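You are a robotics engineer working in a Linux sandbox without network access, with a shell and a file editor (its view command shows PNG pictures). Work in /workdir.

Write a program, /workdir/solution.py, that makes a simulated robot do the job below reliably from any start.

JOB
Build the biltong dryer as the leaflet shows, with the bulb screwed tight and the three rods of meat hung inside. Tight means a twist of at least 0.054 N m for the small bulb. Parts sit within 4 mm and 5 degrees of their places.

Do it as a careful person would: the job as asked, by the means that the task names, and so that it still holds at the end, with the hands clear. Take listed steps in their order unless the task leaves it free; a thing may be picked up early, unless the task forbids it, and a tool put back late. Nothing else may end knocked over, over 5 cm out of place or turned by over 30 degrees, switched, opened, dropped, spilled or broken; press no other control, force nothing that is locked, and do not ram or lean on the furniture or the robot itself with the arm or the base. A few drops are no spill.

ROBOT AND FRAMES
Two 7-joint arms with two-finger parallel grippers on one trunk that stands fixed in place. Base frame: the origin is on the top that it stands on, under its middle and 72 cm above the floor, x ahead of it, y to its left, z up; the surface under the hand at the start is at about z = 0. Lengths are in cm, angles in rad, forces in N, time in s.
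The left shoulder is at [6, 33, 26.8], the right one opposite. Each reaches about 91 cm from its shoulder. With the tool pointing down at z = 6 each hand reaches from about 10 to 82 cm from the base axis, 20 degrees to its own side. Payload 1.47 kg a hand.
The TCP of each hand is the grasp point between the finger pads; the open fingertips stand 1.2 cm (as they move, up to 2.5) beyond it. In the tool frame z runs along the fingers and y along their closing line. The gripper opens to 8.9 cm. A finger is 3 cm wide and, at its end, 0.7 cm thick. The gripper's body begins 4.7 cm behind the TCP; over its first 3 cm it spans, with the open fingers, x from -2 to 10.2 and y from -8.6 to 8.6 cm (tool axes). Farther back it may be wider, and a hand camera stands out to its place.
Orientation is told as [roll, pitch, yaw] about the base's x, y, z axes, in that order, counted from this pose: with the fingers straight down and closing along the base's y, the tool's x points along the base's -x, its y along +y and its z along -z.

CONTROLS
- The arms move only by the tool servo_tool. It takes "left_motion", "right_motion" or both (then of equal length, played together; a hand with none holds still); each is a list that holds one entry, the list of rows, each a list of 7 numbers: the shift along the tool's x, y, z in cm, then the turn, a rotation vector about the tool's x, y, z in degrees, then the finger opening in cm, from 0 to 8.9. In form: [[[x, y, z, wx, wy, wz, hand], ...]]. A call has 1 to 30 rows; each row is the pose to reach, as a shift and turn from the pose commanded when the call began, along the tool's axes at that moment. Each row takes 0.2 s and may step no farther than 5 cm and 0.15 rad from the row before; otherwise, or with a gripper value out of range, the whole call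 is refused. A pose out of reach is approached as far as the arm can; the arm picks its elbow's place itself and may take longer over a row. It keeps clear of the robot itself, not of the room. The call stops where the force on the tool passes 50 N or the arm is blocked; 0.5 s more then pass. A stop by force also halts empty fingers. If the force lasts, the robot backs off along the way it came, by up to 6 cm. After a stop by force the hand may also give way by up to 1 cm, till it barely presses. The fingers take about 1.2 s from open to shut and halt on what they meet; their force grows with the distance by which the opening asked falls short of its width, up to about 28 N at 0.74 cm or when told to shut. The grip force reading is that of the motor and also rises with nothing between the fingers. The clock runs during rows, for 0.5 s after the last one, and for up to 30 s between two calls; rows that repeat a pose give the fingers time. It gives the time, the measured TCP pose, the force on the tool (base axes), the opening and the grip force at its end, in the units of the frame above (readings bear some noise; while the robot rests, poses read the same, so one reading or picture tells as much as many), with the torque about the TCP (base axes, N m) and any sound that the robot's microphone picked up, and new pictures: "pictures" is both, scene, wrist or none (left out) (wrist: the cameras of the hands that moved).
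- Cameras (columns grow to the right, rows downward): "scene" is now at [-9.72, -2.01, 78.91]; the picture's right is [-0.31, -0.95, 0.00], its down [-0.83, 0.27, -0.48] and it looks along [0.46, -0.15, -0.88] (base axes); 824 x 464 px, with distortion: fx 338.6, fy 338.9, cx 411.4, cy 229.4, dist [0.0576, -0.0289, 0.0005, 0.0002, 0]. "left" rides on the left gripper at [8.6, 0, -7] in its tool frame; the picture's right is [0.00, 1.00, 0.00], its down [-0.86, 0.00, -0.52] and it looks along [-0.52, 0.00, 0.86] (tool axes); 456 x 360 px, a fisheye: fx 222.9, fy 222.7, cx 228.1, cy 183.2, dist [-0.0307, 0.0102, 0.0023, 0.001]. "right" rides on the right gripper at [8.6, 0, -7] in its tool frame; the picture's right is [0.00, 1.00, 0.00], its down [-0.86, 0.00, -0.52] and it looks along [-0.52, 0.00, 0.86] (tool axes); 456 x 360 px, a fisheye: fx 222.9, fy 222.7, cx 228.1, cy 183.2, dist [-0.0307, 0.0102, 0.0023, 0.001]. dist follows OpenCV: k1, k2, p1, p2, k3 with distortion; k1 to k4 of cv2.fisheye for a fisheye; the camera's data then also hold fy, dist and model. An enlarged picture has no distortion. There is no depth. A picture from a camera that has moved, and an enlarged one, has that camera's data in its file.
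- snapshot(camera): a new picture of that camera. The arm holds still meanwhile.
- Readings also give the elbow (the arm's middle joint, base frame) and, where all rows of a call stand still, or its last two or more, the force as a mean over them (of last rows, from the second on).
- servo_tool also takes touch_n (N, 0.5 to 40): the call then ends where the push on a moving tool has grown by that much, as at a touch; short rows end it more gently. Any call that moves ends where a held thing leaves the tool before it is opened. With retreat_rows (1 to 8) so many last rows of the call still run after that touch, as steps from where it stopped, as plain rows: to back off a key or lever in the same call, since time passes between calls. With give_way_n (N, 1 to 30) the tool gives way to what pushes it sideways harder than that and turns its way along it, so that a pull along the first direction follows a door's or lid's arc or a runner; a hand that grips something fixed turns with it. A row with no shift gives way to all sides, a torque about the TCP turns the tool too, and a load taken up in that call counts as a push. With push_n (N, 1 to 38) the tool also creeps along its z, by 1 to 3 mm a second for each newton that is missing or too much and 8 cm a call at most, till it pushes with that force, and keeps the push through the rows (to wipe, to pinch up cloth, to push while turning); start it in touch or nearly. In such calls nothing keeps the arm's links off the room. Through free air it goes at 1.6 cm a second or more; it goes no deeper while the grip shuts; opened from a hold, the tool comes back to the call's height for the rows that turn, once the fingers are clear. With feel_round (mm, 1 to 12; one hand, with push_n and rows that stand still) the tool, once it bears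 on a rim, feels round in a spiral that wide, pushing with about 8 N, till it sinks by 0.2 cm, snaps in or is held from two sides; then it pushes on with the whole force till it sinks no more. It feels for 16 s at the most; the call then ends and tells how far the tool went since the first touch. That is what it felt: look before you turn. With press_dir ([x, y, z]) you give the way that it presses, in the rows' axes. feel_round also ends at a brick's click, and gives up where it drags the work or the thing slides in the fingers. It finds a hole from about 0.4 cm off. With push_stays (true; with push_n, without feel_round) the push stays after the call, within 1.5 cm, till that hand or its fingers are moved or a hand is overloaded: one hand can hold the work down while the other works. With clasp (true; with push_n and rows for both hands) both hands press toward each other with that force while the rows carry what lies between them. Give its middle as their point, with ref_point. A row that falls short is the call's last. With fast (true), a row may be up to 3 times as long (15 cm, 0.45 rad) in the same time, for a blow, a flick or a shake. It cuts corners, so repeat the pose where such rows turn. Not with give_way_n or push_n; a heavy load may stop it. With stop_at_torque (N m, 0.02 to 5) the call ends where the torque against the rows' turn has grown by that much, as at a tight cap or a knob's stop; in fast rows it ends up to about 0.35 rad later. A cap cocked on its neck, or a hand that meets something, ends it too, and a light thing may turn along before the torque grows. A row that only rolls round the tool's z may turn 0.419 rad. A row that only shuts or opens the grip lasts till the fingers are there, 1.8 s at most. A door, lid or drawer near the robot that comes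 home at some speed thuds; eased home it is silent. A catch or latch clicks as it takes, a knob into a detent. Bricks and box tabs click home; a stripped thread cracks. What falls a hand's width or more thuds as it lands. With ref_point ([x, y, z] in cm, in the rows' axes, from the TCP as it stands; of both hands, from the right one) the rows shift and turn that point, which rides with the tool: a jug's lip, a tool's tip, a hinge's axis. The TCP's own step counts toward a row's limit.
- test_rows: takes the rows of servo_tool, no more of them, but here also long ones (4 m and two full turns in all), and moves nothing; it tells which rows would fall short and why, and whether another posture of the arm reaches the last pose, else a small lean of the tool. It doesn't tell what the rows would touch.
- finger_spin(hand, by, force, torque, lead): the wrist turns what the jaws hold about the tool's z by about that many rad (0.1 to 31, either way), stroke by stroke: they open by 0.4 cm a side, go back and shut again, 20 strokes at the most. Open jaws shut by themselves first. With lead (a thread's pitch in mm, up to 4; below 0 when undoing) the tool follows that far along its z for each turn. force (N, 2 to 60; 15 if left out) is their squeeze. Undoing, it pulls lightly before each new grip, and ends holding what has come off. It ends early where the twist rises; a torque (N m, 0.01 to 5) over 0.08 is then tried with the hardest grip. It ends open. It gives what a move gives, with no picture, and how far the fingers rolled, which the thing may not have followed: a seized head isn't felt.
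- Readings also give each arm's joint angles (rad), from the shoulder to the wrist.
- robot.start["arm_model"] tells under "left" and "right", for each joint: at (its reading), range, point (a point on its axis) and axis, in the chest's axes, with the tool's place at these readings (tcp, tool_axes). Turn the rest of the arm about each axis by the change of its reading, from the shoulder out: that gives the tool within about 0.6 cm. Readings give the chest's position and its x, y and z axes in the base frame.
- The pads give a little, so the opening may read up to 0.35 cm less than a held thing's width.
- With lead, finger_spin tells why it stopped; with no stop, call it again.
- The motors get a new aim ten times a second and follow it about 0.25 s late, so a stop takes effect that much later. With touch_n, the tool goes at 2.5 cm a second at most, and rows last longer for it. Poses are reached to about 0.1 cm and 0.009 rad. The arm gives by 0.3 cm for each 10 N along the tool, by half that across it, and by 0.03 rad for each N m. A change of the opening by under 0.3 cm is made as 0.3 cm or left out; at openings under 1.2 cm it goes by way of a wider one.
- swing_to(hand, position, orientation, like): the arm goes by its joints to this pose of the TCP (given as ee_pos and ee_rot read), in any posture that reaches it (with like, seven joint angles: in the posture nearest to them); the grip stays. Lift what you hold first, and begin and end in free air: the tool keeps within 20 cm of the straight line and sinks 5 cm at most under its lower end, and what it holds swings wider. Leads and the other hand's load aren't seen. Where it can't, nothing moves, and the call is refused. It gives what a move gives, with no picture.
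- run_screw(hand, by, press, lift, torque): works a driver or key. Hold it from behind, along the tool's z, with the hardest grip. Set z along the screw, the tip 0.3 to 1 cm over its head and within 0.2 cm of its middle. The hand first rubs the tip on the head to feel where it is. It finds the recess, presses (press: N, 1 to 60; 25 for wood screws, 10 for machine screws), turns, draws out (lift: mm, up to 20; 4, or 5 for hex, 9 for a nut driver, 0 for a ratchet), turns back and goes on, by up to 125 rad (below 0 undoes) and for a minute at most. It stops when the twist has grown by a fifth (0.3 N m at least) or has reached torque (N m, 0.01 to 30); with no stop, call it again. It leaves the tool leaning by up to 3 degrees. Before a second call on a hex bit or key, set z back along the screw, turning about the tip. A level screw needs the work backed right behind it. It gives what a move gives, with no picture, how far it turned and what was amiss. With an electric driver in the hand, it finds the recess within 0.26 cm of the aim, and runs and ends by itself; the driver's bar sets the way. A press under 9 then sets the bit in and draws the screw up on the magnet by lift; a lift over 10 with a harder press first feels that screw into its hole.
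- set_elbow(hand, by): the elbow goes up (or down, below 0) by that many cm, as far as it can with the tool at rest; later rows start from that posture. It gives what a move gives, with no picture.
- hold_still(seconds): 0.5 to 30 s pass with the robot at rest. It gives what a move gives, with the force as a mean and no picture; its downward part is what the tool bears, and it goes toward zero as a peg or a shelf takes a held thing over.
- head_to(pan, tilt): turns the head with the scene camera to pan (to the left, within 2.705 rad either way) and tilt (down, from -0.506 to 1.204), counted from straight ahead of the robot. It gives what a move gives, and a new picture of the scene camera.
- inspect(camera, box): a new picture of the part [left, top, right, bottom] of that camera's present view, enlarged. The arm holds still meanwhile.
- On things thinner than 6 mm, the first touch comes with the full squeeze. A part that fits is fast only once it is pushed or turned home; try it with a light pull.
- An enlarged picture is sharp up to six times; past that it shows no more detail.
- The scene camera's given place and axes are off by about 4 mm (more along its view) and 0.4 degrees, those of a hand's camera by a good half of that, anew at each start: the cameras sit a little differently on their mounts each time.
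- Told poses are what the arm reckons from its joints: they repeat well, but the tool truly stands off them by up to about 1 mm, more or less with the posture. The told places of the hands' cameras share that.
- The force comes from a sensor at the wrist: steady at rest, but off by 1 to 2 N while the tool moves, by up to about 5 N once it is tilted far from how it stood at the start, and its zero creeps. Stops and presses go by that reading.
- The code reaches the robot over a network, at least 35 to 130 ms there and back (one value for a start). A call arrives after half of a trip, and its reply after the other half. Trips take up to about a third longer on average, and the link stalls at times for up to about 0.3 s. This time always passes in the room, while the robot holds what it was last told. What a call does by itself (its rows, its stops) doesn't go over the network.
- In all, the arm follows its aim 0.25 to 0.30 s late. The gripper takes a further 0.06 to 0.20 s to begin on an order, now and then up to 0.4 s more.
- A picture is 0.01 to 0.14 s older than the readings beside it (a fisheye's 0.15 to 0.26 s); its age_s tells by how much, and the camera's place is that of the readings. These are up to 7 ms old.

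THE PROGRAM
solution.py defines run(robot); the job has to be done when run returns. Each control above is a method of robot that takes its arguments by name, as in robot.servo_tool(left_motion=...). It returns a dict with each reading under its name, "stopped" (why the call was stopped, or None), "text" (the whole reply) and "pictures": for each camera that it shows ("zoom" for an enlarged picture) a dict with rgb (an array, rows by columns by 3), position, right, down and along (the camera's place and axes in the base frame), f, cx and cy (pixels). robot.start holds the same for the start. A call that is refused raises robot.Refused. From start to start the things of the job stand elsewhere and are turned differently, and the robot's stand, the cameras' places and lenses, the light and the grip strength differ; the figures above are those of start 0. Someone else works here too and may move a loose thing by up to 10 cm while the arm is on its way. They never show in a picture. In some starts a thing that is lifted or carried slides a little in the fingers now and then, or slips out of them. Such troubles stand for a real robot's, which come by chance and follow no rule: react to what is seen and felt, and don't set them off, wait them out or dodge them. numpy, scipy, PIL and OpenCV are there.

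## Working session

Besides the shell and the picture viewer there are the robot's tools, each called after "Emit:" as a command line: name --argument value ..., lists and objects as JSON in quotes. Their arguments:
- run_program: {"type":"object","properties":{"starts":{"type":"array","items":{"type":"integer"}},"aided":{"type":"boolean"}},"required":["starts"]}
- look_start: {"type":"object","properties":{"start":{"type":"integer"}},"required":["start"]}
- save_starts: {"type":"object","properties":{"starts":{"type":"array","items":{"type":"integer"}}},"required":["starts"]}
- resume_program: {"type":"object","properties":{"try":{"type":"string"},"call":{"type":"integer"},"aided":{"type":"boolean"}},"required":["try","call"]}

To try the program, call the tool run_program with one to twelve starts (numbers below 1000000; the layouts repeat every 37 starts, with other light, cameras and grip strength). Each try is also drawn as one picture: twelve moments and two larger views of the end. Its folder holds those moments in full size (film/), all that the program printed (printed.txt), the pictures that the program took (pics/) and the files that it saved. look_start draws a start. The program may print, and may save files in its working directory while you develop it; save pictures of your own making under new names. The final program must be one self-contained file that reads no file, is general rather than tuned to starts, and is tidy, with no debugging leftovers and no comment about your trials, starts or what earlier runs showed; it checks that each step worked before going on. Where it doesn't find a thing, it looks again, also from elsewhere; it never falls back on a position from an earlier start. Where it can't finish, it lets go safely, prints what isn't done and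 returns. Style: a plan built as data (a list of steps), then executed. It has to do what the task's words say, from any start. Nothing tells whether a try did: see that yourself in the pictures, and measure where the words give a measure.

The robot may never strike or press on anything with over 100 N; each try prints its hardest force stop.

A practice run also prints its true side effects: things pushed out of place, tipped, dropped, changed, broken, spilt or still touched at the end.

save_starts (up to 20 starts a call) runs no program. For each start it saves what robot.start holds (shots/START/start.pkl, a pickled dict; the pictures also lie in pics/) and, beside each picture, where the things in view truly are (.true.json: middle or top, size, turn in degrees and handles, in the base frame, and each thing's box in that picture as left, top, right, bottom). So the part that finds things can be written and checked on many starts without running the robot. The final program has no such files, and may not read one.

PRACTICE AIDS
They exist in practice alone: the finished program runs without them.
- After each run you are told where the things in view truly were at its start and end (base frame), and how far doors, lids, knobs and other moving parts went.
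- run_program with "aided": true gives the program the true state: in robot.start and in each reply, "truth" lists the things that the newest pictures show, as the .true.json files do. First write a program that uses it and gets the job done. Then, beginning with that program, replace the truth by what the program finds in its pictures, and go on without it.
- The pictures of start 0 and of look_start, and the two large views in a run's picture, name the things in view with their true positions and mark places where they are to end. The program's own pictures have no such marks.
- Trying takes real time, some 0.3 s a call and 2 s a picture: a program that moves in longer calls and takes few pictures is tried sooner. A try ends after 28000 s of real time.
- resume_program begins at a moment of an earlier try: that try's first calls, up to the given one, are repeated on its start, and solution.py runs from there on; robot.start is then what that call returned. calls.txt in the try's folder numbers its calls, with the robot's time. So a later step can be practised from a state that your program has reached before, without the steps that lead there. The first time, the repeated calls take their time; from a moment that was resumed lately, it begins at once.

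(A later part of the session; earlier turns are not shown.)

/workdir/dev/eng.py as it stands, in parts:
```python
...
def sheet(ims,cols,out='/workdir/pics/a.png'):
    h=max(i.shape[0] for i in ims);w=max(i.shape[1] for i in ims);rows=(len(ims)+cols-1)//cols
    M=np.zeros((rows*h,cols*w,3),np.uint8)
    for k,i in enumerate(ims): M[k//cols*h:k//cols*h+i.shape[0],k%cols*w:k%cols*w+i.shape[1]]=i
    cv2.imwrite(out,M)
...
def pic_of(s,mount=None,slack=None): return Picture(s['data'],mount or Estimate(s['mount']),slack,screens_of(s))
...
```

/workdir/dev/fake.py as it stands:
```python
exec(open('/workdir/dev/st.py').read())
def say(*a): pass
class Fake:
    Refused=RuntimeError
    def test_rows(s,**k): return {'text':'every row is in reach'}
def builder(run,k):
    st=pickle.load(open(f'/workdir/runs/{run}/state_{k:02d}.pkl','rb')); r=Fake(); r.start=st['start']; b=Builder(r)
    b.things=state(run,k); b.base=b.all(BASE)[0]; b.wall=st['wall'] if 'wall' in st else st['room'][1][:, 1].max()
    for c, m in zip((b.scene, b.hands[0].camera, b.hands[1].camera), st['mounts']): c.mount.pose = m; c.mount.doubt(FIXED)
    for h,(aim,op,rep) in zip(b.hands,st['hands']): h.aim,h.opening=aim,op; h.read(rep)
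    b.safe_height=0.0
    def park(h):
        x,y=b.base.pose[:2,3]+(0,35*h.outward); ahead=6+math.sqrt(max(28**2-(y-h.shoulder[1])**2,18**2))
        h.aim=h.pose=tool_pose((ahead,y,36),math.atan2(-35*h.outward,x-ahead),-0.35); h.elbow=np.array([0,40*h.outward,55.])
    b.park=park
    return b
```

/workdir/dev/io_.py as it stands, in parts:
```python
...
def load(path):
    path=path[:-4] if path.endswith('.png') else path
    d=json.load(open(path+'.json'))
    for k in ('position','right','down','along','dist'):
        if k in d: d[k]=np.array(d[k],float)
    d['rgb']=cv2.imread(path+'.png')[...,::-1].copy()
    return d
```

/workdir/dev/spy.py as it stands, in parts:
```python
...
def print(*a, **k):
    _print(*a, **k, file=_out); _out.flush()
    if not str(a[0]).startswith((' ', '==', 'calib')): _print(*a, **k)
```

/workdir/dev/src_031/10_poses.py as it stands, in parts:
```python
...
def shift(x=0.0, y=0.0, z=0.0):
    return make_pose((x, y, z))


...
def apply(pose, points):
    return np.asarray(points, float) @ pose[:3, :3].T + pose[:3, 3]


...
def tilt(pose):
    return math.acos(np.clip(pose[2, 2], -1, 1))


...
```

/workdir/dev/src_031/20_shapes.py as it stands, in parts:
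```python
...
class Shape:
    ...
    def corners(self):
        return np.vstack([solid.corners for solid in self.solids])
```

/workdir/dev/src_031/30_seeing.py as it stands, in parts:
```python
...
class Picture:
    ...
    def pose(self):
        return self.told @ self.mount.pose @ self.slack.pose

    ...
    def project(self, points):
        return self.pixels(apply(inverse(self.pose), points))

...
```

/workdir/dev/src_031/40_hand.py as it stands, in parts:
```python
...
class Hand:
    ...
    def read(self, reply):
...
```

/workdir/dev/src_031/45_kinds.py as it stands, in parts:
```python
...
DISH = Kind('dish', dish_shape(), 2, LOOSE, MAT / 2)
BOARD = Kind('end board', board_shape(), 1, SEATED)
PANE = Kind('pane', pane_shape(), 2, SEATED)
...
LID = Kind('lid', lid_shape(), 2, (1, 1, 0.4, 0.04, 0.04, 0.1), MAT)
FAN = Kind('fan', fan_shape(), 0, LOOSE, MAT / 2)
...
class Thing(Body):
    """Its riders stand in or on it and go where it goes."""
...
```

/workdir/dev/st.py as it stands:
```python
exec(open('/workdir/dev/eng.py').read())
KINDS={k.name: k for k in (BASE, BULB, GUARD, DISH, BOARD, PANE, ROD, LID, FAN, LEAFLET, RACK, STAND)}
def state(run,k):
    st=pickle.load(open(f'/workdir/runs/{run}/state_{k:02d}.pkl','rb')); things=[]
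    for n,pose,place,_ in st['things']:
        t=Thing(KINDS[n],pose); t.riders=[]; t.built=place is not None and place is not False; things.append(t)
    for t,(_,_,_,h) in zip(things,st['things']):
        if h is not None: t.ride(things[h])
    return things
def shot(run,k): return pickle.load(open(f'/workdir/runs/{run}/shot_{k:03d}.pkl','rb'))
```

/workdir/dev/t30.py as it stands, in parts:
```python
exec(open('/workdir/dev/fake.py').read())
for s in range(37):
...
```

View /workdir/pics/a.png

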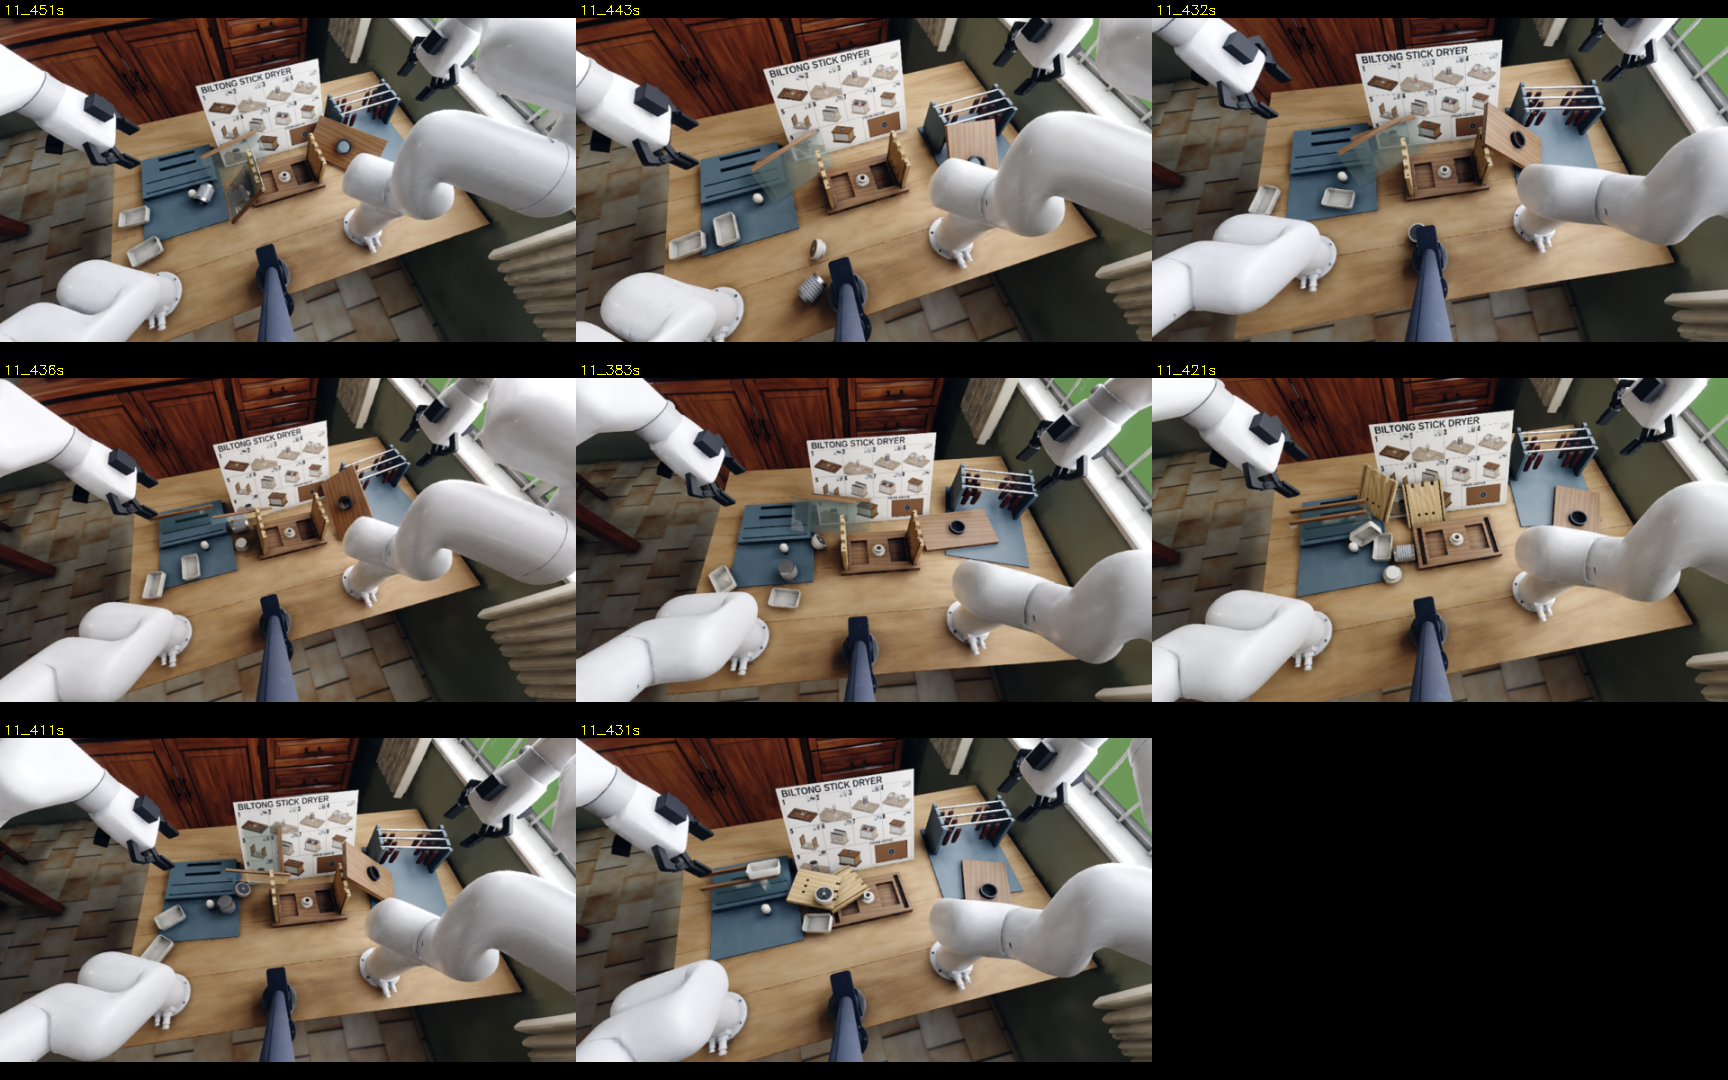

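```bash
cd /workdir && cat > dev/drops.py <<'EOF'
exec(open('/workdir/dev/fake.py').read())
def cases(kind=None):
    out=[]
    for f in sorted(glob.glob('/workdir/runs/032_start*/drops.pkl')):
        run=f.split('/')[-2]
        for k,d in enumerate(pickle.load(open(f,'rb'))):
            if kind and kind not in d['kind']: continue
            T=[t for t in d['truth'] if t['name'].endswith(d['kind']) or t['name'].endswith(' '+d['kind'])]
            T=[t for t in T if t['centre'][2]>-5]
            if d['kind'] in ('pane','end board','dish'): T=[t for t in T if np.linalg.norm(np.subtract(t['centre'][:2],d['guess'][:2,3]))<19]
            if T: out.append(dict(run=run,k=k,kind=KINDS[d['kind']],guess=d['guess'],shots=d['shots'],truth=T))
    if not kind or kind=='lid': out.append(dict(run='031_start4',k=11,kind=LID,guess=shift(32.8,-24.8),shots=(150,155),truth=[dict(centre=[31.7,-34.7,10.5],tilt=40)],real=True))
    if not kind or kind=='fan': out.append(dict(run='031_start16',k=12,kind=FAN,guess=shift(19.6,-1.9),shots=(216,221),truth=[dict(centre=[8.9,-6.8,1.5],tilt=180)],real=True))
    return out
def setup(c):
    b=builder(c['run'],c['k'])
    if c.get('real'): b.things=[t for t in b.things if t.kind is not c['kind']]
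    th=Thing(c['kind'],c['guess']); pics=[pic_of(shot(c['run'],n)) for n in range(c['shots'][0],c['shots'][1]+1)]
    return b,th,pics
def miss(c,pose):
    co=c['kind'].shape.corners; mid=apply(pose,(co.min(0)+co.max(0))/2)
    return min((np.linalg.norm(mid-t['centre']),abs(math.degrees(tilt(pose))-t['tilt'])) for t in c['truth'])
EOF
cat > dev/t31.py <<'EOF'
exec(open('/workdir/dev/drops.py').read())
ims=[]
for c in cases():
    print(c['run'],c['k'],c['kind'].name,[(t['centre'],t['tilt']) for t in c['truth']])
pick=[('032_start0',0),('032_start1',4),('032_start7',0),('032_start7',1),('031_start4',11)]
for c in cases():
    if (c['run'],c['k']) in pick:
        b,th,pics=setup(c); P=np.array(c['truth'][0]['centre'])
        for p in pics[:5]:
            u=p.project(P); r=np.linalg.norm(p.project(P+p.pose[:3,0]*(c['kind'].shape.corners.max()+3))-u)
            im=cv2.getRectSubPix(p.rgb.astype(np.uint8)[...,::-1].copy(),(int(2*r),int(2*r)),tuple(map(float,u)))
            ims.append(cv2.resize(im,(260,260),interpolation=cv2.INTER_CUBIC))
sheet(ims,5)
EOF
python3 dev/t31.py
```

```text
032_start0 0 pane [([43.4, 2.2, 7.9], 31)]
032_start0 1 pane [([42.4, 1.4, 6.0], 35), ([26.9, 2.4, 9.2], 90)]
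032_start0 2 lid [([34.2, -37.8, 7.0], 47)]
032_start0 3 guard [([30.6, 12.7, 3.2], 90)]
032_start1 0 pane [([43.4, 3.8, 8.1], 35)]
032_start1 1 pane [([42.2, 5.0, 4.9], 50), ([41.2, 6.6, 5.4], 47)]
032_start1 2 lid [([22.8, -46.9, 8.6], 34)]
032_start1 3 guard [([4.2, 8.5, 2.6], 90)]
032_start1 4 fan [([8.3, 0.4, 2.5], 59), ([9.2, -1.4, 2.5], 59), ([13.6, 4.9, 2.5], 59)]
032_start10 0 guard [([36.2, 6.0, 2.5], 90)]
032_start10 1 end board [([36.4, -5.4, 3.2], 90)]
032_start10 2 end board [([36.4, -5.6, 3.2], 91), ([36.0, 4.1, 5.5], 93)]
032_start10 3 dish [([26.6, 2.2, 4.5], 55)]
032_start10 4 dish [([41.0, 15.6, 14.9], 24), ([26.6, 2.2, 4.5], 55)]
032_start10 5 fan [([32.1, 0.3, 7.5], 7)]
032_start2 0 pane [([37.3, 7.2, 5.9], 36)]
032_start2 1 pane [([37.6, 7.5, 5.8], 40), ([34.8, 11.3, 6.5], 47)]
032_start2 2 lid [([30.2, -31.6, 9.7], 36)]
032_start2 4 fan [([7.7, 2.5, 1.5], 0)]
032_start3 0 pane [([40.4, 3.0, 8.0], 27)]
032_start3 1 pane [([43.7, 23.0, 7.4], 0)]
032_start3 2 lid [([34.5, -37.2, 9.3], 46)]
032_start3 3 guard [([39.9, 4.5, 2.6], 90)]
032_start3 4 fan [([31.9, 5.6, 1.5], 180)]
032_start5 0 pane [([44.5, 4.4, 6.3], 47)]
032_start5 1 pane [([45.0, 4.2, 6.4], 46), ([44.0, 9.8, 7.2], 44)]
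032_start5 2 lid [([38.1, -37.9, 2.3], 0)]
032_start5 3 fan [([36.1, 12.7, 2.4], 59)]
032_start7 0 guard [([27.2, 3.6, 2.6], 90)]
032_start7 1 end board [([40.6, -4.6, 6.4], 35)]
032_start7 2 end board [([39.4, -5.4, 5.9], 43), ([43.7, 9.6, 9.5], 35)]
032_start7 3 dish [([28.0, 10.3, 2.0], 0)]
032_start7 4 dish [([32.1, 14.7, 5.3], 75), ([28.0, 10.2, 2.0], 0)]
032_start7 5 fan [([18.5, 8.2, 2.0], 168)]
032_start8 0 pane [([47.9, -0.1, 9.8], 90)]
032_start8 1 pane [([47.9, -0.1, 9.8], 90), ([39.7, 3.2, 8.2], 18)]
032_start8 2 lid [([35.8, -36.8, 9.7], 36)]
032_start8 3 fan [([39.5, 9.8, 2.2], 24)]
031_start4 11 lid [([31.7, -34.7, 10.5], 40)]
031_start16 12 fan [([8.9, -6.8, 1.5], 180)]
```

View /workdir/pics/a.png

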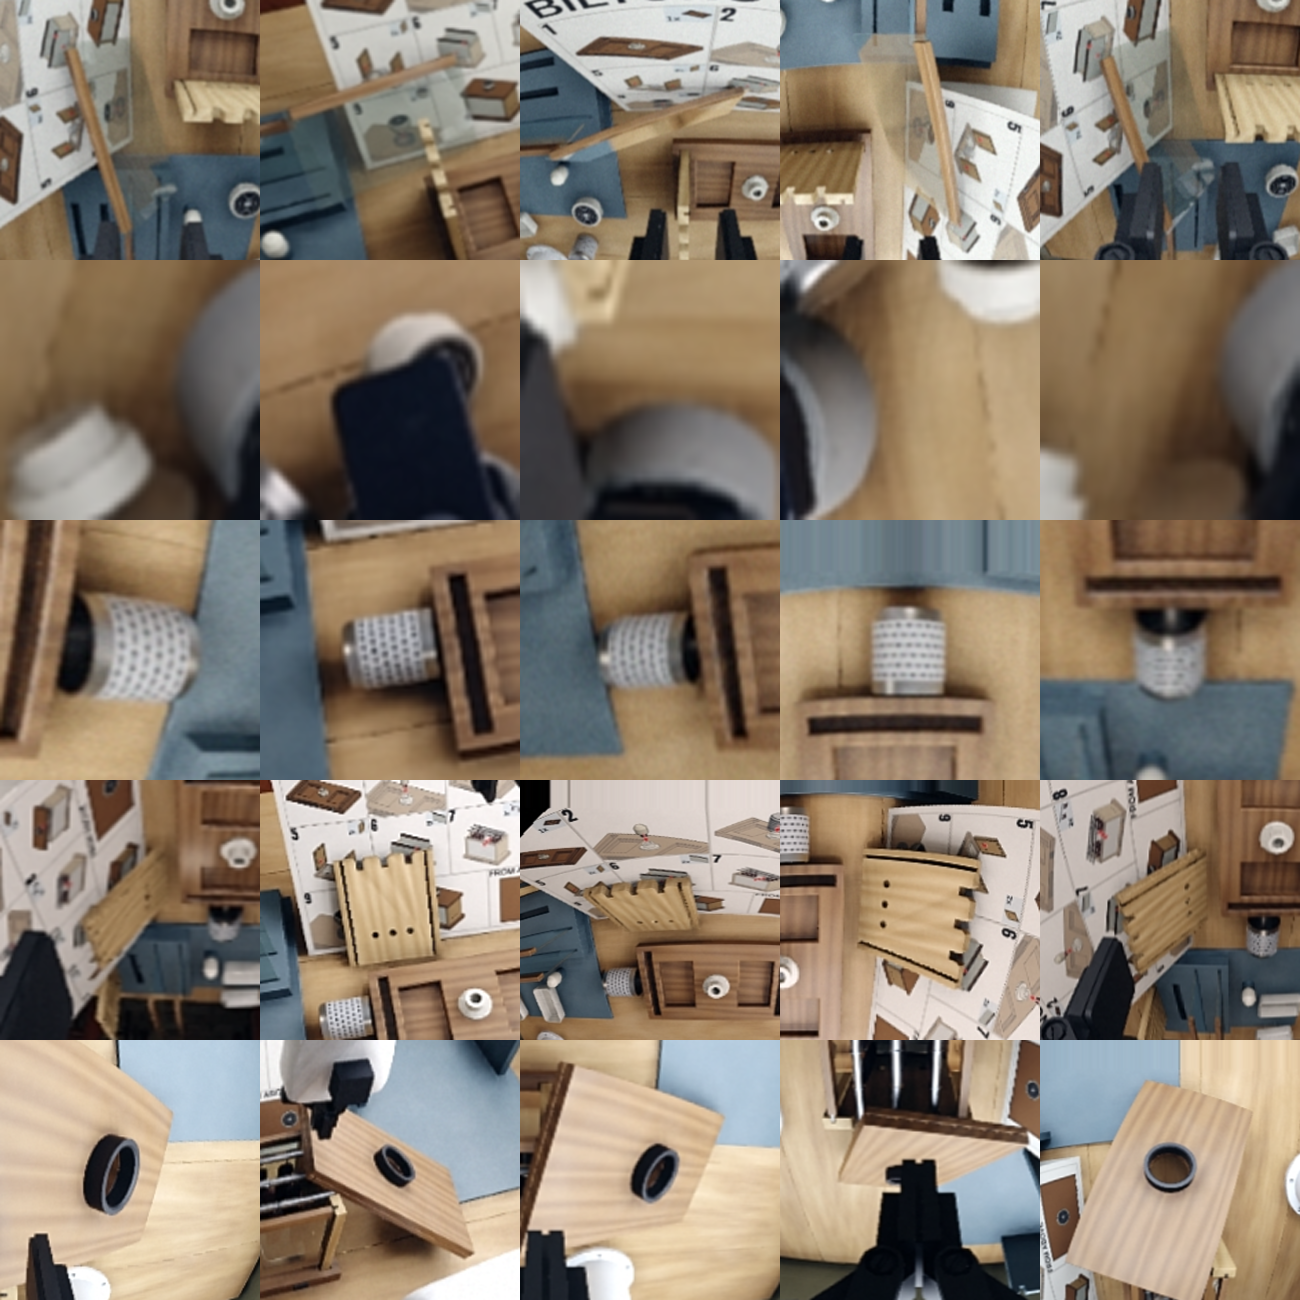

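```bash
cd /workdir; ls; wc -l src/*.py; cat dev/z.sh; cat dev/y.sh; cat src/00_head.py src/10_poses.py src/90_run.py
```

```text
__pycache__
dev
pics
runs
shots
solution.py
src
start0
tab.py
tab.txt
   21 src/00_head.py
   80 src/10_poses.py
  132 src/20_shapes.py
   54 src/25_gripper.py
  161 src/27_kit.py
  279 src/30_seeing.py
  203 src/40_hand.py
   91 src/45_kinds.py
  204 src/50_bench.py
   74 src/55_plan.py
  343 src/60_build.py
   13 src/90_run.py
 1655 total
#!/bin/bash
# step build: z.sh FIRST LAST [run folder to resume from]
cd /workdir; python3 -c "import sys;print(open('dev/body.py').read()%($1,$2,'$3'))" | dev/y.sh
if [ -n "$3" ]; then python3 -c "import pickle;print('resume at call',pickle.load(open('runs/$3/state_%02d.pkl'%$1,'rb'))['calls'])"; fi
#!/bin/bash
# experiment build: y.sh < body
cd /workdir; cat src/*.py dev/spy.py - > solution.py; python3 -m py_compile solution.py
"""Builds the biltong dryer. Lengths are in cm, angles in rad, forces in N."""
import copy
import functools
import itertools
import math
from dataclasses import dataclass

import cv2
import numpy as np
from scipy import ndimage
from scipy.spatial import ConvexHull
from scipy.spatial.transform import Rotation

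PI = math.pi
ROW_TURN = 0.14
OPEN = 8.9
PIXEL_ORIGIN = 0.25
FAINT_EDGE = 3.0
CLEAR_EDGE = 14.0


# ---------------------------------------------------------------- poses

def make_pose(position=(0, 0, 0), rotation=None):
    pose = np.eye(4)
    pose[:3, 3] = position
    if rotation is not None:
        pose[:3, :3] = rotation
    return pose


def shift(x=0.0, y=0.0, z=0.0):
    return make_pose((x, y, z))


def turn(x=0.0, y=0.0, z=0.0):
    return make_pose(rotation=Rotation.from_rotvec((x, y, z)).as_matrix())


def inverse(pose):
    return np.linalg.inv(pose)


def apply(pose, points):
    return np.asarray(points, float) @ pose[:3, :3].T + pose[:3, 3]


def rotvec(pose):
    return Rotation.from_matrix(pose[:3, :3]).as_rotvec()


def nudged(pose, change):
    """The pose shifted by change[:3] and turned by change[3:], in its own axes."""
    return pose @ shift(*change[:3]) @ turn(*change[3:])


def difference(start, end):
    """The change that nudges start into end."""
    relative = inverse(start) @ end
    return np.r_[relative[:3, 3], rotvec(relative)]


def heading(pose):
    return math.atan2(pose[1, 0] - pose[0, 1], pose[0, 0] + pose[1, 1])


def tilt(pose):
    return math.acos(np.clip(pose[2, 2], -1, 1))


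def upright(pose):
    return shift(*pose[:3, 3]) @ turn(z=heading(pose))


def wrap(angle):
    return (angle + PI) % (2 * PI) - PI


def unit(vectors):
    vectors = np.asarray(vectors, float)
    return vectors / np.maximum(np.linalg.norm(vectors, axis=-1, keepdims=True), 1e-9)


def distance(a, b):
    return float(np.linalg.norm(a[:3, 3] - b[:3, 3]))


DOWN = make_pose(rotation=np.diag([-1.0, 1.0, -1.0]))


def tool_pose(position, yaw=0.0, lean=0.0):
    """Fingers down, turned by yaw, then leant about the closing line (above 0 the camera's side rises)."""
    return shift(*position) @ turn(z=yaw) @ turn(y=lean) @ DOWN


def straight(start, end, step):
    """Poses along the straight way from start to end, at most step cm apart."""
    change = difference(start, end)
    count = max(1, math.ceil(max(np.linalg.norm(change[:3]) / step, np.linalg.norm(change[3:]) / ROW_TURN)))
    return [nudged(start, change * (k + 1) / count) for k in range(count)]



def run(robot):
    builder, steps = Builder(robot), list(PLAN)
    try:
        builder.survey()
        while steps:
            builder.perform(steps[0])
            steps.pop(0)
        print('The dryer is built.')
    except (GiveUp, robot.Refused) as reason:
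        print(f'Stopped because {reason}. Not done: {"; ".join(step.name for step in steps)}.')
    builder.stand_back()
```

```bash
cd /workdir; cat src/60_build.py
```

```text
# ---------------------------------------------------------------- building

HOVER = 8.0
TOUCH = 4.0
SURE, LIKELY = 0.45, 0.3
HELD = (0.5, 0.04, 0.5, 0.01, 0.1, 0.01)
STEADY = (0.05, 0.05, 0.02, 0.001, 0.001, 0.003)
ATTEMPTS = 6
NUDGES = ((0, 0), (0, 0), (0, 0.15), (0, -0.15), (0.1, 0), (-0.1, 0), (0, 0.3), (0, -0.3), (0.2, 0), (-0.2, 0))


@dataclass
class Move:
    """grip is the tool's pose in the thing's axes; likeness is how the thing is to be turned in its place."""
    step: Step
    thing: Thing
    hand: Hand
    grip: np.ndarray
    likeness: np.ndarray = None
    origin: np.ndarray = None

    @property
    def hold(self):
        return HOLDS[self.thing.kind]

    @property
    def taking(self):
        return self.thing.pose @ self.grip

    @property
    def hover(self):
        return self.taking @ shift(z=-HOVER)

    def bulk(self):
        """Points of the hand and its load, in the tool's axes."""
        return np.vstack([gripper_skin(self.hold.width), apply(inverse(self.grip), self.thing.shape.skin)])


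class Builder(Bench):
    def __init__(self, robot):
        super().__init__(robot)
        self.carried = None

    def goal(self, step):
        """The part's place, as the thing that takes it really stands."""
        return self.all(step.host)[0].pose @ step.place

    def options(self, step, thing, hand):
        """The hand's ways to take the thing and to put it in, the easiest and roomiest first."""
        hold, goal, obstacles = HOLDS[thing.kind], shift(z=step.short) @ self.goal(step), self.obstacles(hand, thing)
        known = {}

        def cost(pose, opening):
            key = (opening, *pose.round(2).ravel())
            if key not in known:
                known[key] = hand.strain(pose)
                over = [moved for back in (1, 3, 5, HOVER) for moved in (pose @ shift(z=-back), shift(z=back) @ pose)]
                for poses, weight in (([pose], 0.7), (over, 1.5)):
                    if known[key] < math.inf:
                        gap = clearance(gripper_skin(opening), poses, obstacles, 1.5)
                        known[key] += weight * (1.5 - gap) ** 2 if gap > -0.1 else math.inf
            return known[key]

        rated = []
        for own_cost, grip in hold.grips:
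            taking = thing.pose @ grip
            own_cost += sum(np.linalg.norm(difference(grip, tried) * (1, 1, 1, 4, 4, 4)) < 2 for tried in thing.tried_grips)
            if cost(taking, hold.opening) < math.inf:
                ends = [(goal @ likeness @ grip, likeness) for likeness in thing.kind.likenesses()]
                costs = [(cost(end, hold.release) + 0.05 * abs(hand.polar(end)[3] - hand.polar(taking)[3]), likeness)
                         for end, likeness in ends]
                placing_cost, likeness = min(costs, key=lambda entry: entry[0])
                rated.append((own_cost + cost(taking, hold.opening) + placing_cost, Move(step, thing, hand, grip, likeness)))
        return [move for rating, move in sorted(rated, key=lambda entry: entry[0]) if rating < math.inf]

    def above(self, move, height):
        """The tool's pose that holds the part so high over its place."""
        return shift(z=height) @ self.goal(move.step) @ move.likeness @ move.grip

    def height(self, move):
        return (move.hand.pose @ inverse(move.grip))[2, 3] - self.goal(move.step)[2, 3]

    def choose(self, step, thing):
        """A move that the arm can make from beginning to end."""
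        for hand in sorted(self.hands, key=lambda hand: hand.outward * (self.base.pose[1, 3] - thing.pose[1, 3])):
            self.park(self.other(hand))
            if hand.wound:
                self.park(hand)
            for move in self.options(step, thing, hand)[:40]:
                coming = next(self.ways(hand, move.hover, gripper_skin(move.hold.opening), self.obstacles(hand)), None)
                goings = self.routes(hand, move.taking, self.above(move, step.entry + 1.2), move.bulk(), self.obstacles(hand, thing))
                if coming and any(hand.reaches([*coming, *going, self.above(move, 0)]) for going in goings):
                    return move
                print('   option refused', hand.side, bool(coming), where(move.taking @ inverse(DOWN)))  #DBG
        raise GiveUp(f'neither hand can take the {thing.kind.name} to its place')

    def examine(self, thing, pictures, span, starts=()):
        """Fits the thing and its riders to close pictures, also from other starts. Returns the fit's support."""
        fits = []
        for start in (thing.pose, *starts):
            seen = thing.whole()
            seen.pose = start
            seen.doubt(thing.kind.doubt)
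            fits.append((locate(seen, pictures, (span, span, 0, 0, 0, 0), self.scenery(*thing.group)), seen.pose))
        share, pose = max(fits, key=lambda fit: fit[0])
        print('   examine', thing.kind.name, ' '.join('%.2f' % f[0] for f in fits), where(thing.pose), '->', where(pose), pictures[-1].number)  #DBG
        if share > LIKELY:
            thing.move_to(pose)
        return share

    def close_up(self, camera, *things):
        return self.take(camera, np.vstack([shifted for thing in things for shifted in (thing.corners - 1.0, thing.corners + 1.0)]))

    def find_again(self, thing):
        """Looks for a thing that is not where it was: first round about, then all over."""
        x, y = thing.pose[:2, 3]
        hand = min(self.hands, key=lambda hand: hand.outward * (self.base.pose[1, 3] - y))
        pictures = [self.take(hand.camera), self.take(self.scene)]
        safe_height, self.safe_height = self.safe_height, max(self.safe_height, OVER_PARTS)
        self.park(self.other(hand))
        for bearing in np.array([0, 2, -2, 1, -1, 3, -3, 4]) * PI / 4:
            view = viewing_pose((x, y, 0), bearing, 1.2, 41)
            if len(pictures) < 5 and hand.strain(view) < math.inf and self.visit(hand, view):
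                pictures.append(self.take(hand.camera))
        self.park(hand)
        pictures.append(self.take(self.scene))
        if not (self.seek(thing, pictures, ((x - 15, x + 15), (y - 15, y + 15)), thing.kind.attitudes())
                or self.seek(thing, self.tour(FIRST_VIEWS + MORE_VIEWS)[1])):
            raise GiveUp(f'the {thing.kind.name} is nowhere to be seen')
        self.safe_height = safe_height

    def close_in(self, move, sure):
        """Goes from over the thing down to it, looking on the way. Returns whether it stayed there and nothing was met."""
        hand, thing = move.hand, move.thing
        own, scene = self.close_up(hand.camera, thing), self.close_up(self.scene, thing.holder or thing)
        scene.slack = Estimate(np.eye(4), SLACK)
        if thing.holder:
            share = min(self.examine(thing.holder, [self.take(hand.camera), scene], 1.0), self.examine(thing, [own], 0.3))
        else:
            x, y, _ = apply(thing.pose, (0, 0, thing.shape.corners[:, 2].max()))
            share = self.examine(thing, [scene, own], 1.0, [shift(x, y, z) @ turn(z=heading(thing.pose)) for z in (0, MAT)])
        if share < sure or not hand.line(move.taking @ shift(z=-4.5), 0.5, touch_n=TOUCH):
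            return False
        near = self.close_up(hand.camera, thing)
        self.examine(thing, [own, near], 0.3)
        print('   near %.2f' % support(thing, [near], self.scenery(thing))[0])  #DBG
        return support(thing, [near], self.scenery(thing))[0] > LIKELY and hand.line(move.taking, 0.5, touch_n=TOUCH)

    def pick_up(self, step, thing):
        sure = LIKELY if thing.lost else SURE
        if thing.lost:
            self.find_again(thing.holder or thing)
        move = self.choose(step, thing)
        hand, hold = move.hand, move.hold
        thing.tried_grips.append(move.grip)
        print('  take', hand.side, where(move.taking @ inverse(DOWN)), 'put', where(self.above(move, 0) @ inverse(DOWN)))  #DBG
        hand.opening, thing.lost = hold.opening, True
        if not self.visit(hand, move.hover):
            raise Mishap('the hand was stopped on its way')
        if self.close_in(move, sure):
            hand.grip(0.0)
            say(hand, '   gripped')  #DBG
            if -0.25 < hand.width - hold.width < 0.35 and self.examine(copy.copy(thing), [self.close_up(hand.camera, thing)], 0.5) > LIKELY:
                move.origin, thing.lost, self.carried = thing.pose, False, move
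                return move
            hand.grip(hold.opening)
        say(hand, '   failed')  #DBG
        hand.line(hand.aim @ shift(z=-5))
        raise Mishap(f'the {thing.kind.name} was not where it had been')

    def track(self, move):
        """Notes where the load has got to, and that it is still in the fingers."""
        hand, thing = move.hand, move.thing
        thing.pose = hand.pose @ inverse(move.grip)
        if hand.width < max(0.4 * move.hold.width, move.hold.width - 0.5):
            print('SLIP', thing.kind.name, where(thing.pose), hand.reply['time_s'])  #DBG
            thing.lost, self.carried = np.linalg.norm(thing.pose[:2, 3] - move.origin[:2, 3]) > 4, None
            thing.pose = upright(shift(z=-thing.pose[2, 3]) @ thing.pose) if thing.lost else move.origin
            thing.ride(None)
            raise Mishap(f'the {thing.kind.name} slipped from the fingers')

    def carry(self, move, goal, step, **options):
        """Moves the hand with its load straight to the goal, or as far as it gets."""
        move.hand.line(goal, step, **options)
        if move.hand.reply['stopped']: say(move.hand, '   stop')  #DBG
        self.track(move)

    def carry_to(self, move, goal):
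        """Takes the load round whatever is in the way. Returns whether it got there."""
        arrived = self.travel(move.hand, goal, move.bulk(), self.obstacles(move.hand, move.thing))
        self.track(move)
        return arrived

    def bring(self, move, height, nudge=(0, 0), step=1.0):
        self.carry(move, shift(*self.base.pose[:2, :2] @ nudge) @ self.above(move, height), step, touch_n=TOUCH)

    def watch(self, hand, *things):
        """Close pictures of the things from all three cameras."""
        pictures = [self.close_up(camera, *things) for camera in (hand.camera, self.other(hand).camera, self.scene)]
        for picture in pictures:
            picture.slack = Estimate(np.eye(4), SLACK)
        return pictures

    def follow_base(self, pictures):
        """Fits the dryer, as far as it is built, to the pictures. Returns whether it is still about where it was."""
        rest = self.scenery(*self.base.group)
        for spans in ((0.6, 0.6, 0, 0, 0, 0), (2.5, 2.5, 0, 0, 0, 0.2)):
            dryer = self.base.whole()
            share = locate(dryer, pictures, spans, rest, 2, 4)
            print('   base %.2f' % share, where(dryer.pose))  #DBG
            if share > SURE + 0.1:
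                break
        if share > SURE:
            self.base.move_to(dryer.pose)
        return share > SURE

    def sight(self, move):
        """Measures where the dryer stands and how the part sits in the fingers."""
        hand, thing = move.hand, move.thing
        pictures = self.watch(hand, thing, *self.base.group)
        if not self.follow_base(pictures):
            self.base.lost = True
            raise Mishap('the base was not where it had been')
        for spans in ((1.0, 0, 1.6, 0, 0.2, 0), (2.5, 0, 2.5, 0, 0.5, 0)):
            held = Body(Shape(), hand.pose, HELD)
            held.shape.include(thing.shape, inverse(move.grip))
            share = locate(held, pictures, spans, self.scenery(thing))
            if share > SURE:
                break
        if share < LIKELY:
            raise Mishap(f'the {thing.kind.name} sits wrongly in the fingers')
        dryer = self.base.whole()
        dryer.doubt(STEADY)
        adjust([held, dryer], pictures, self.scenery(thing, *self.base.group))
        self.base.move_to(dryer.pose)
        print('   sight', where(self.base.pose), 'held %.2f' % share, difference(hand.pose, held.pose), ['%.2f' % support(held, [p], self.scenery(thing))[0] for p in pictures], pictures[0].number)  #DBG
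        thing.pose = held.pose @ inverse(move.grip)
        move.grip = inverse(thing.pose) @ hand.pose
        if not thing.kind.turns:
            move.likeness = turn(z=heading(thing.pose) - heading(self.goal(move.step)))

    def put_in(self, move):
        step, hand = move.step, move.hand
        if not self.carry_to(move, self.above(move, step.entry + 1.2)):
            raise Mishap('the way to the dryer was blocked')
        move.thing.ride(None)
        self.sight(move)
        if step.entry > step.mouth + 2:
            self.bring(move, step.entry + 0.5)
            self.bring(move, step.mouth + 1.2)
            self.sight(move)
        for nudge in NUDGES:
            self.bring(move, step.mouth + 0.5, nudge)
            self.bring(move, -0.3, nudge, 0.25)
            print('   lowered to %.2f' % self.height(move), nudge)  #DBG
            if self.height(move) < step.play:
                return
            self.carry(move, shift(z=max(1.0, step.mouth + 1.0 - self.height(move))) @ hand.aim, 1.0)
            self.sight(move)
        raise Mishap(f'the {move.thing.kind.name} does not go in')

    def screw(self, move):
        """Turns the bulb about a turn at a time, setting the hand back on its axis in between."""
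        hand = move.hand
        hand.grip(move.hold.release)
        self.carried = None
        spot = apply(self.goal(move.step), (0, 0, self.height(move) + 3.0))
        hand.line(pinch(spot, move.hold.width, heading(hand.aim @ inverse(DOWN))))
        hand.follow(hand.sweep(hand.aim, pinch(spot, move.hold.width, hand.polar(hand.aim)[0] + PI)))
        for _ in range(12):
            hand.raise_elbow()
            hand.line(tool_pose((*spot[:2], hand.aim[2, 3]), heading(hand.aim @ inverse(DOWN))))
            hand.read(self.robot.finger_spin(hand=hand.side, by=6.0, torque=move.step.twist, lead=2.8))
            hand.aim = hand.pose
            print('   spin', hand.reply['stopped'], hand.reply['fingers rolled'], where(hand.pose @ inverse(DOWN)), hand.joints, hand.reply['time_s'])  #DBG
            if 'torque asked for' in (hand.reply['stopped'] or '') and hand.reply['fingers rolled'] < 0.3:
                return
        self.let_go(move)
        raise GiveUp('the bulb does not get tight')

    def let_go(self, move):
        hand = move.hand
        hand.grip(move.hold.release)
        self.carried = None
        hand.line(hand.aim @ shift(z=-4), 1.0)
        hand.line(shift(z=5) @ hand.aim)

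    def put_back(self):
        """Sets what a hand still holds down where it came from, or failing that on what lies under it."""
        move = self.carried
        back = self.carry_to(move, shift(z=3) @ move.origin @ move.grip)
        self.carry(move, shift(z=-3 if back else -move.thing.corners[:, 2].min()) @ move.hand.aim, 0.5, touch_n=TOUCH)
        self.let_go(move)

    def check(self, move):
        """Looks whether the part sits in its place, and if so counts it as built in."""
        thing, step = move.thing, move.step
        pictures = self.watch(move.hand, thing)
        self.follow_base(pictures)
        goal = self.goal(step) @ move.likeness
        released, thing.pose = thing.pose, goal
        share = self.examine(thing, pictures, 0.5, [released])
        error = difference(goal, thing.pose)
        print('   placed', error)  #DBG
        if share < LIKELY or np.linalg.norm(error[:3]) > 0.38 or error[2] > 0.26 or np.linalg.norm(error[3:5]) > 0.04:
            thing.lost = share < LIKELY
            raise (GiveUp if step.twist else Mishap)(f'the {thing.kind.name} does not sit in its place')
        if step.snug:
            thing.pose = goal
        thing.built = True
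        thing.ride(self.base)

    def perform(self, step):
        for _ in range(ATTEMPTS):
            thing = next((thing for thing in self.all(step.kind) if not thing.built), None)
            if not thing:
                raise GiveUp(f'the {step.kind.name} is nowhere to be seen')
            try:
                if self.carried:
                    self.put_back()
                if self.base.lost:
                    self.find_again(self.base)
                    self.base.lost = False
                move = self.pick_up(step, thing)
                self.put_in(move)
                if step.twist:
                    self.screw(move)
                self.let_go(move)
                self.check(move)
                return
            except Mishap as mishap:
                print(f'{step.name}: {mishap}')
        raise GiveUp('too many attempts have failed')

    def stand_back(self):
        """Empties the hands and takes them out of the way."""
        for action in [self.put_back] * bool(self.carried) + [functools.partial(self.park, hand) for hand in self.hands]:
            try:
                action()
            except (GiveUp, Mishap, self.robot.Refused) as trouble:
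                print(trouble)
```

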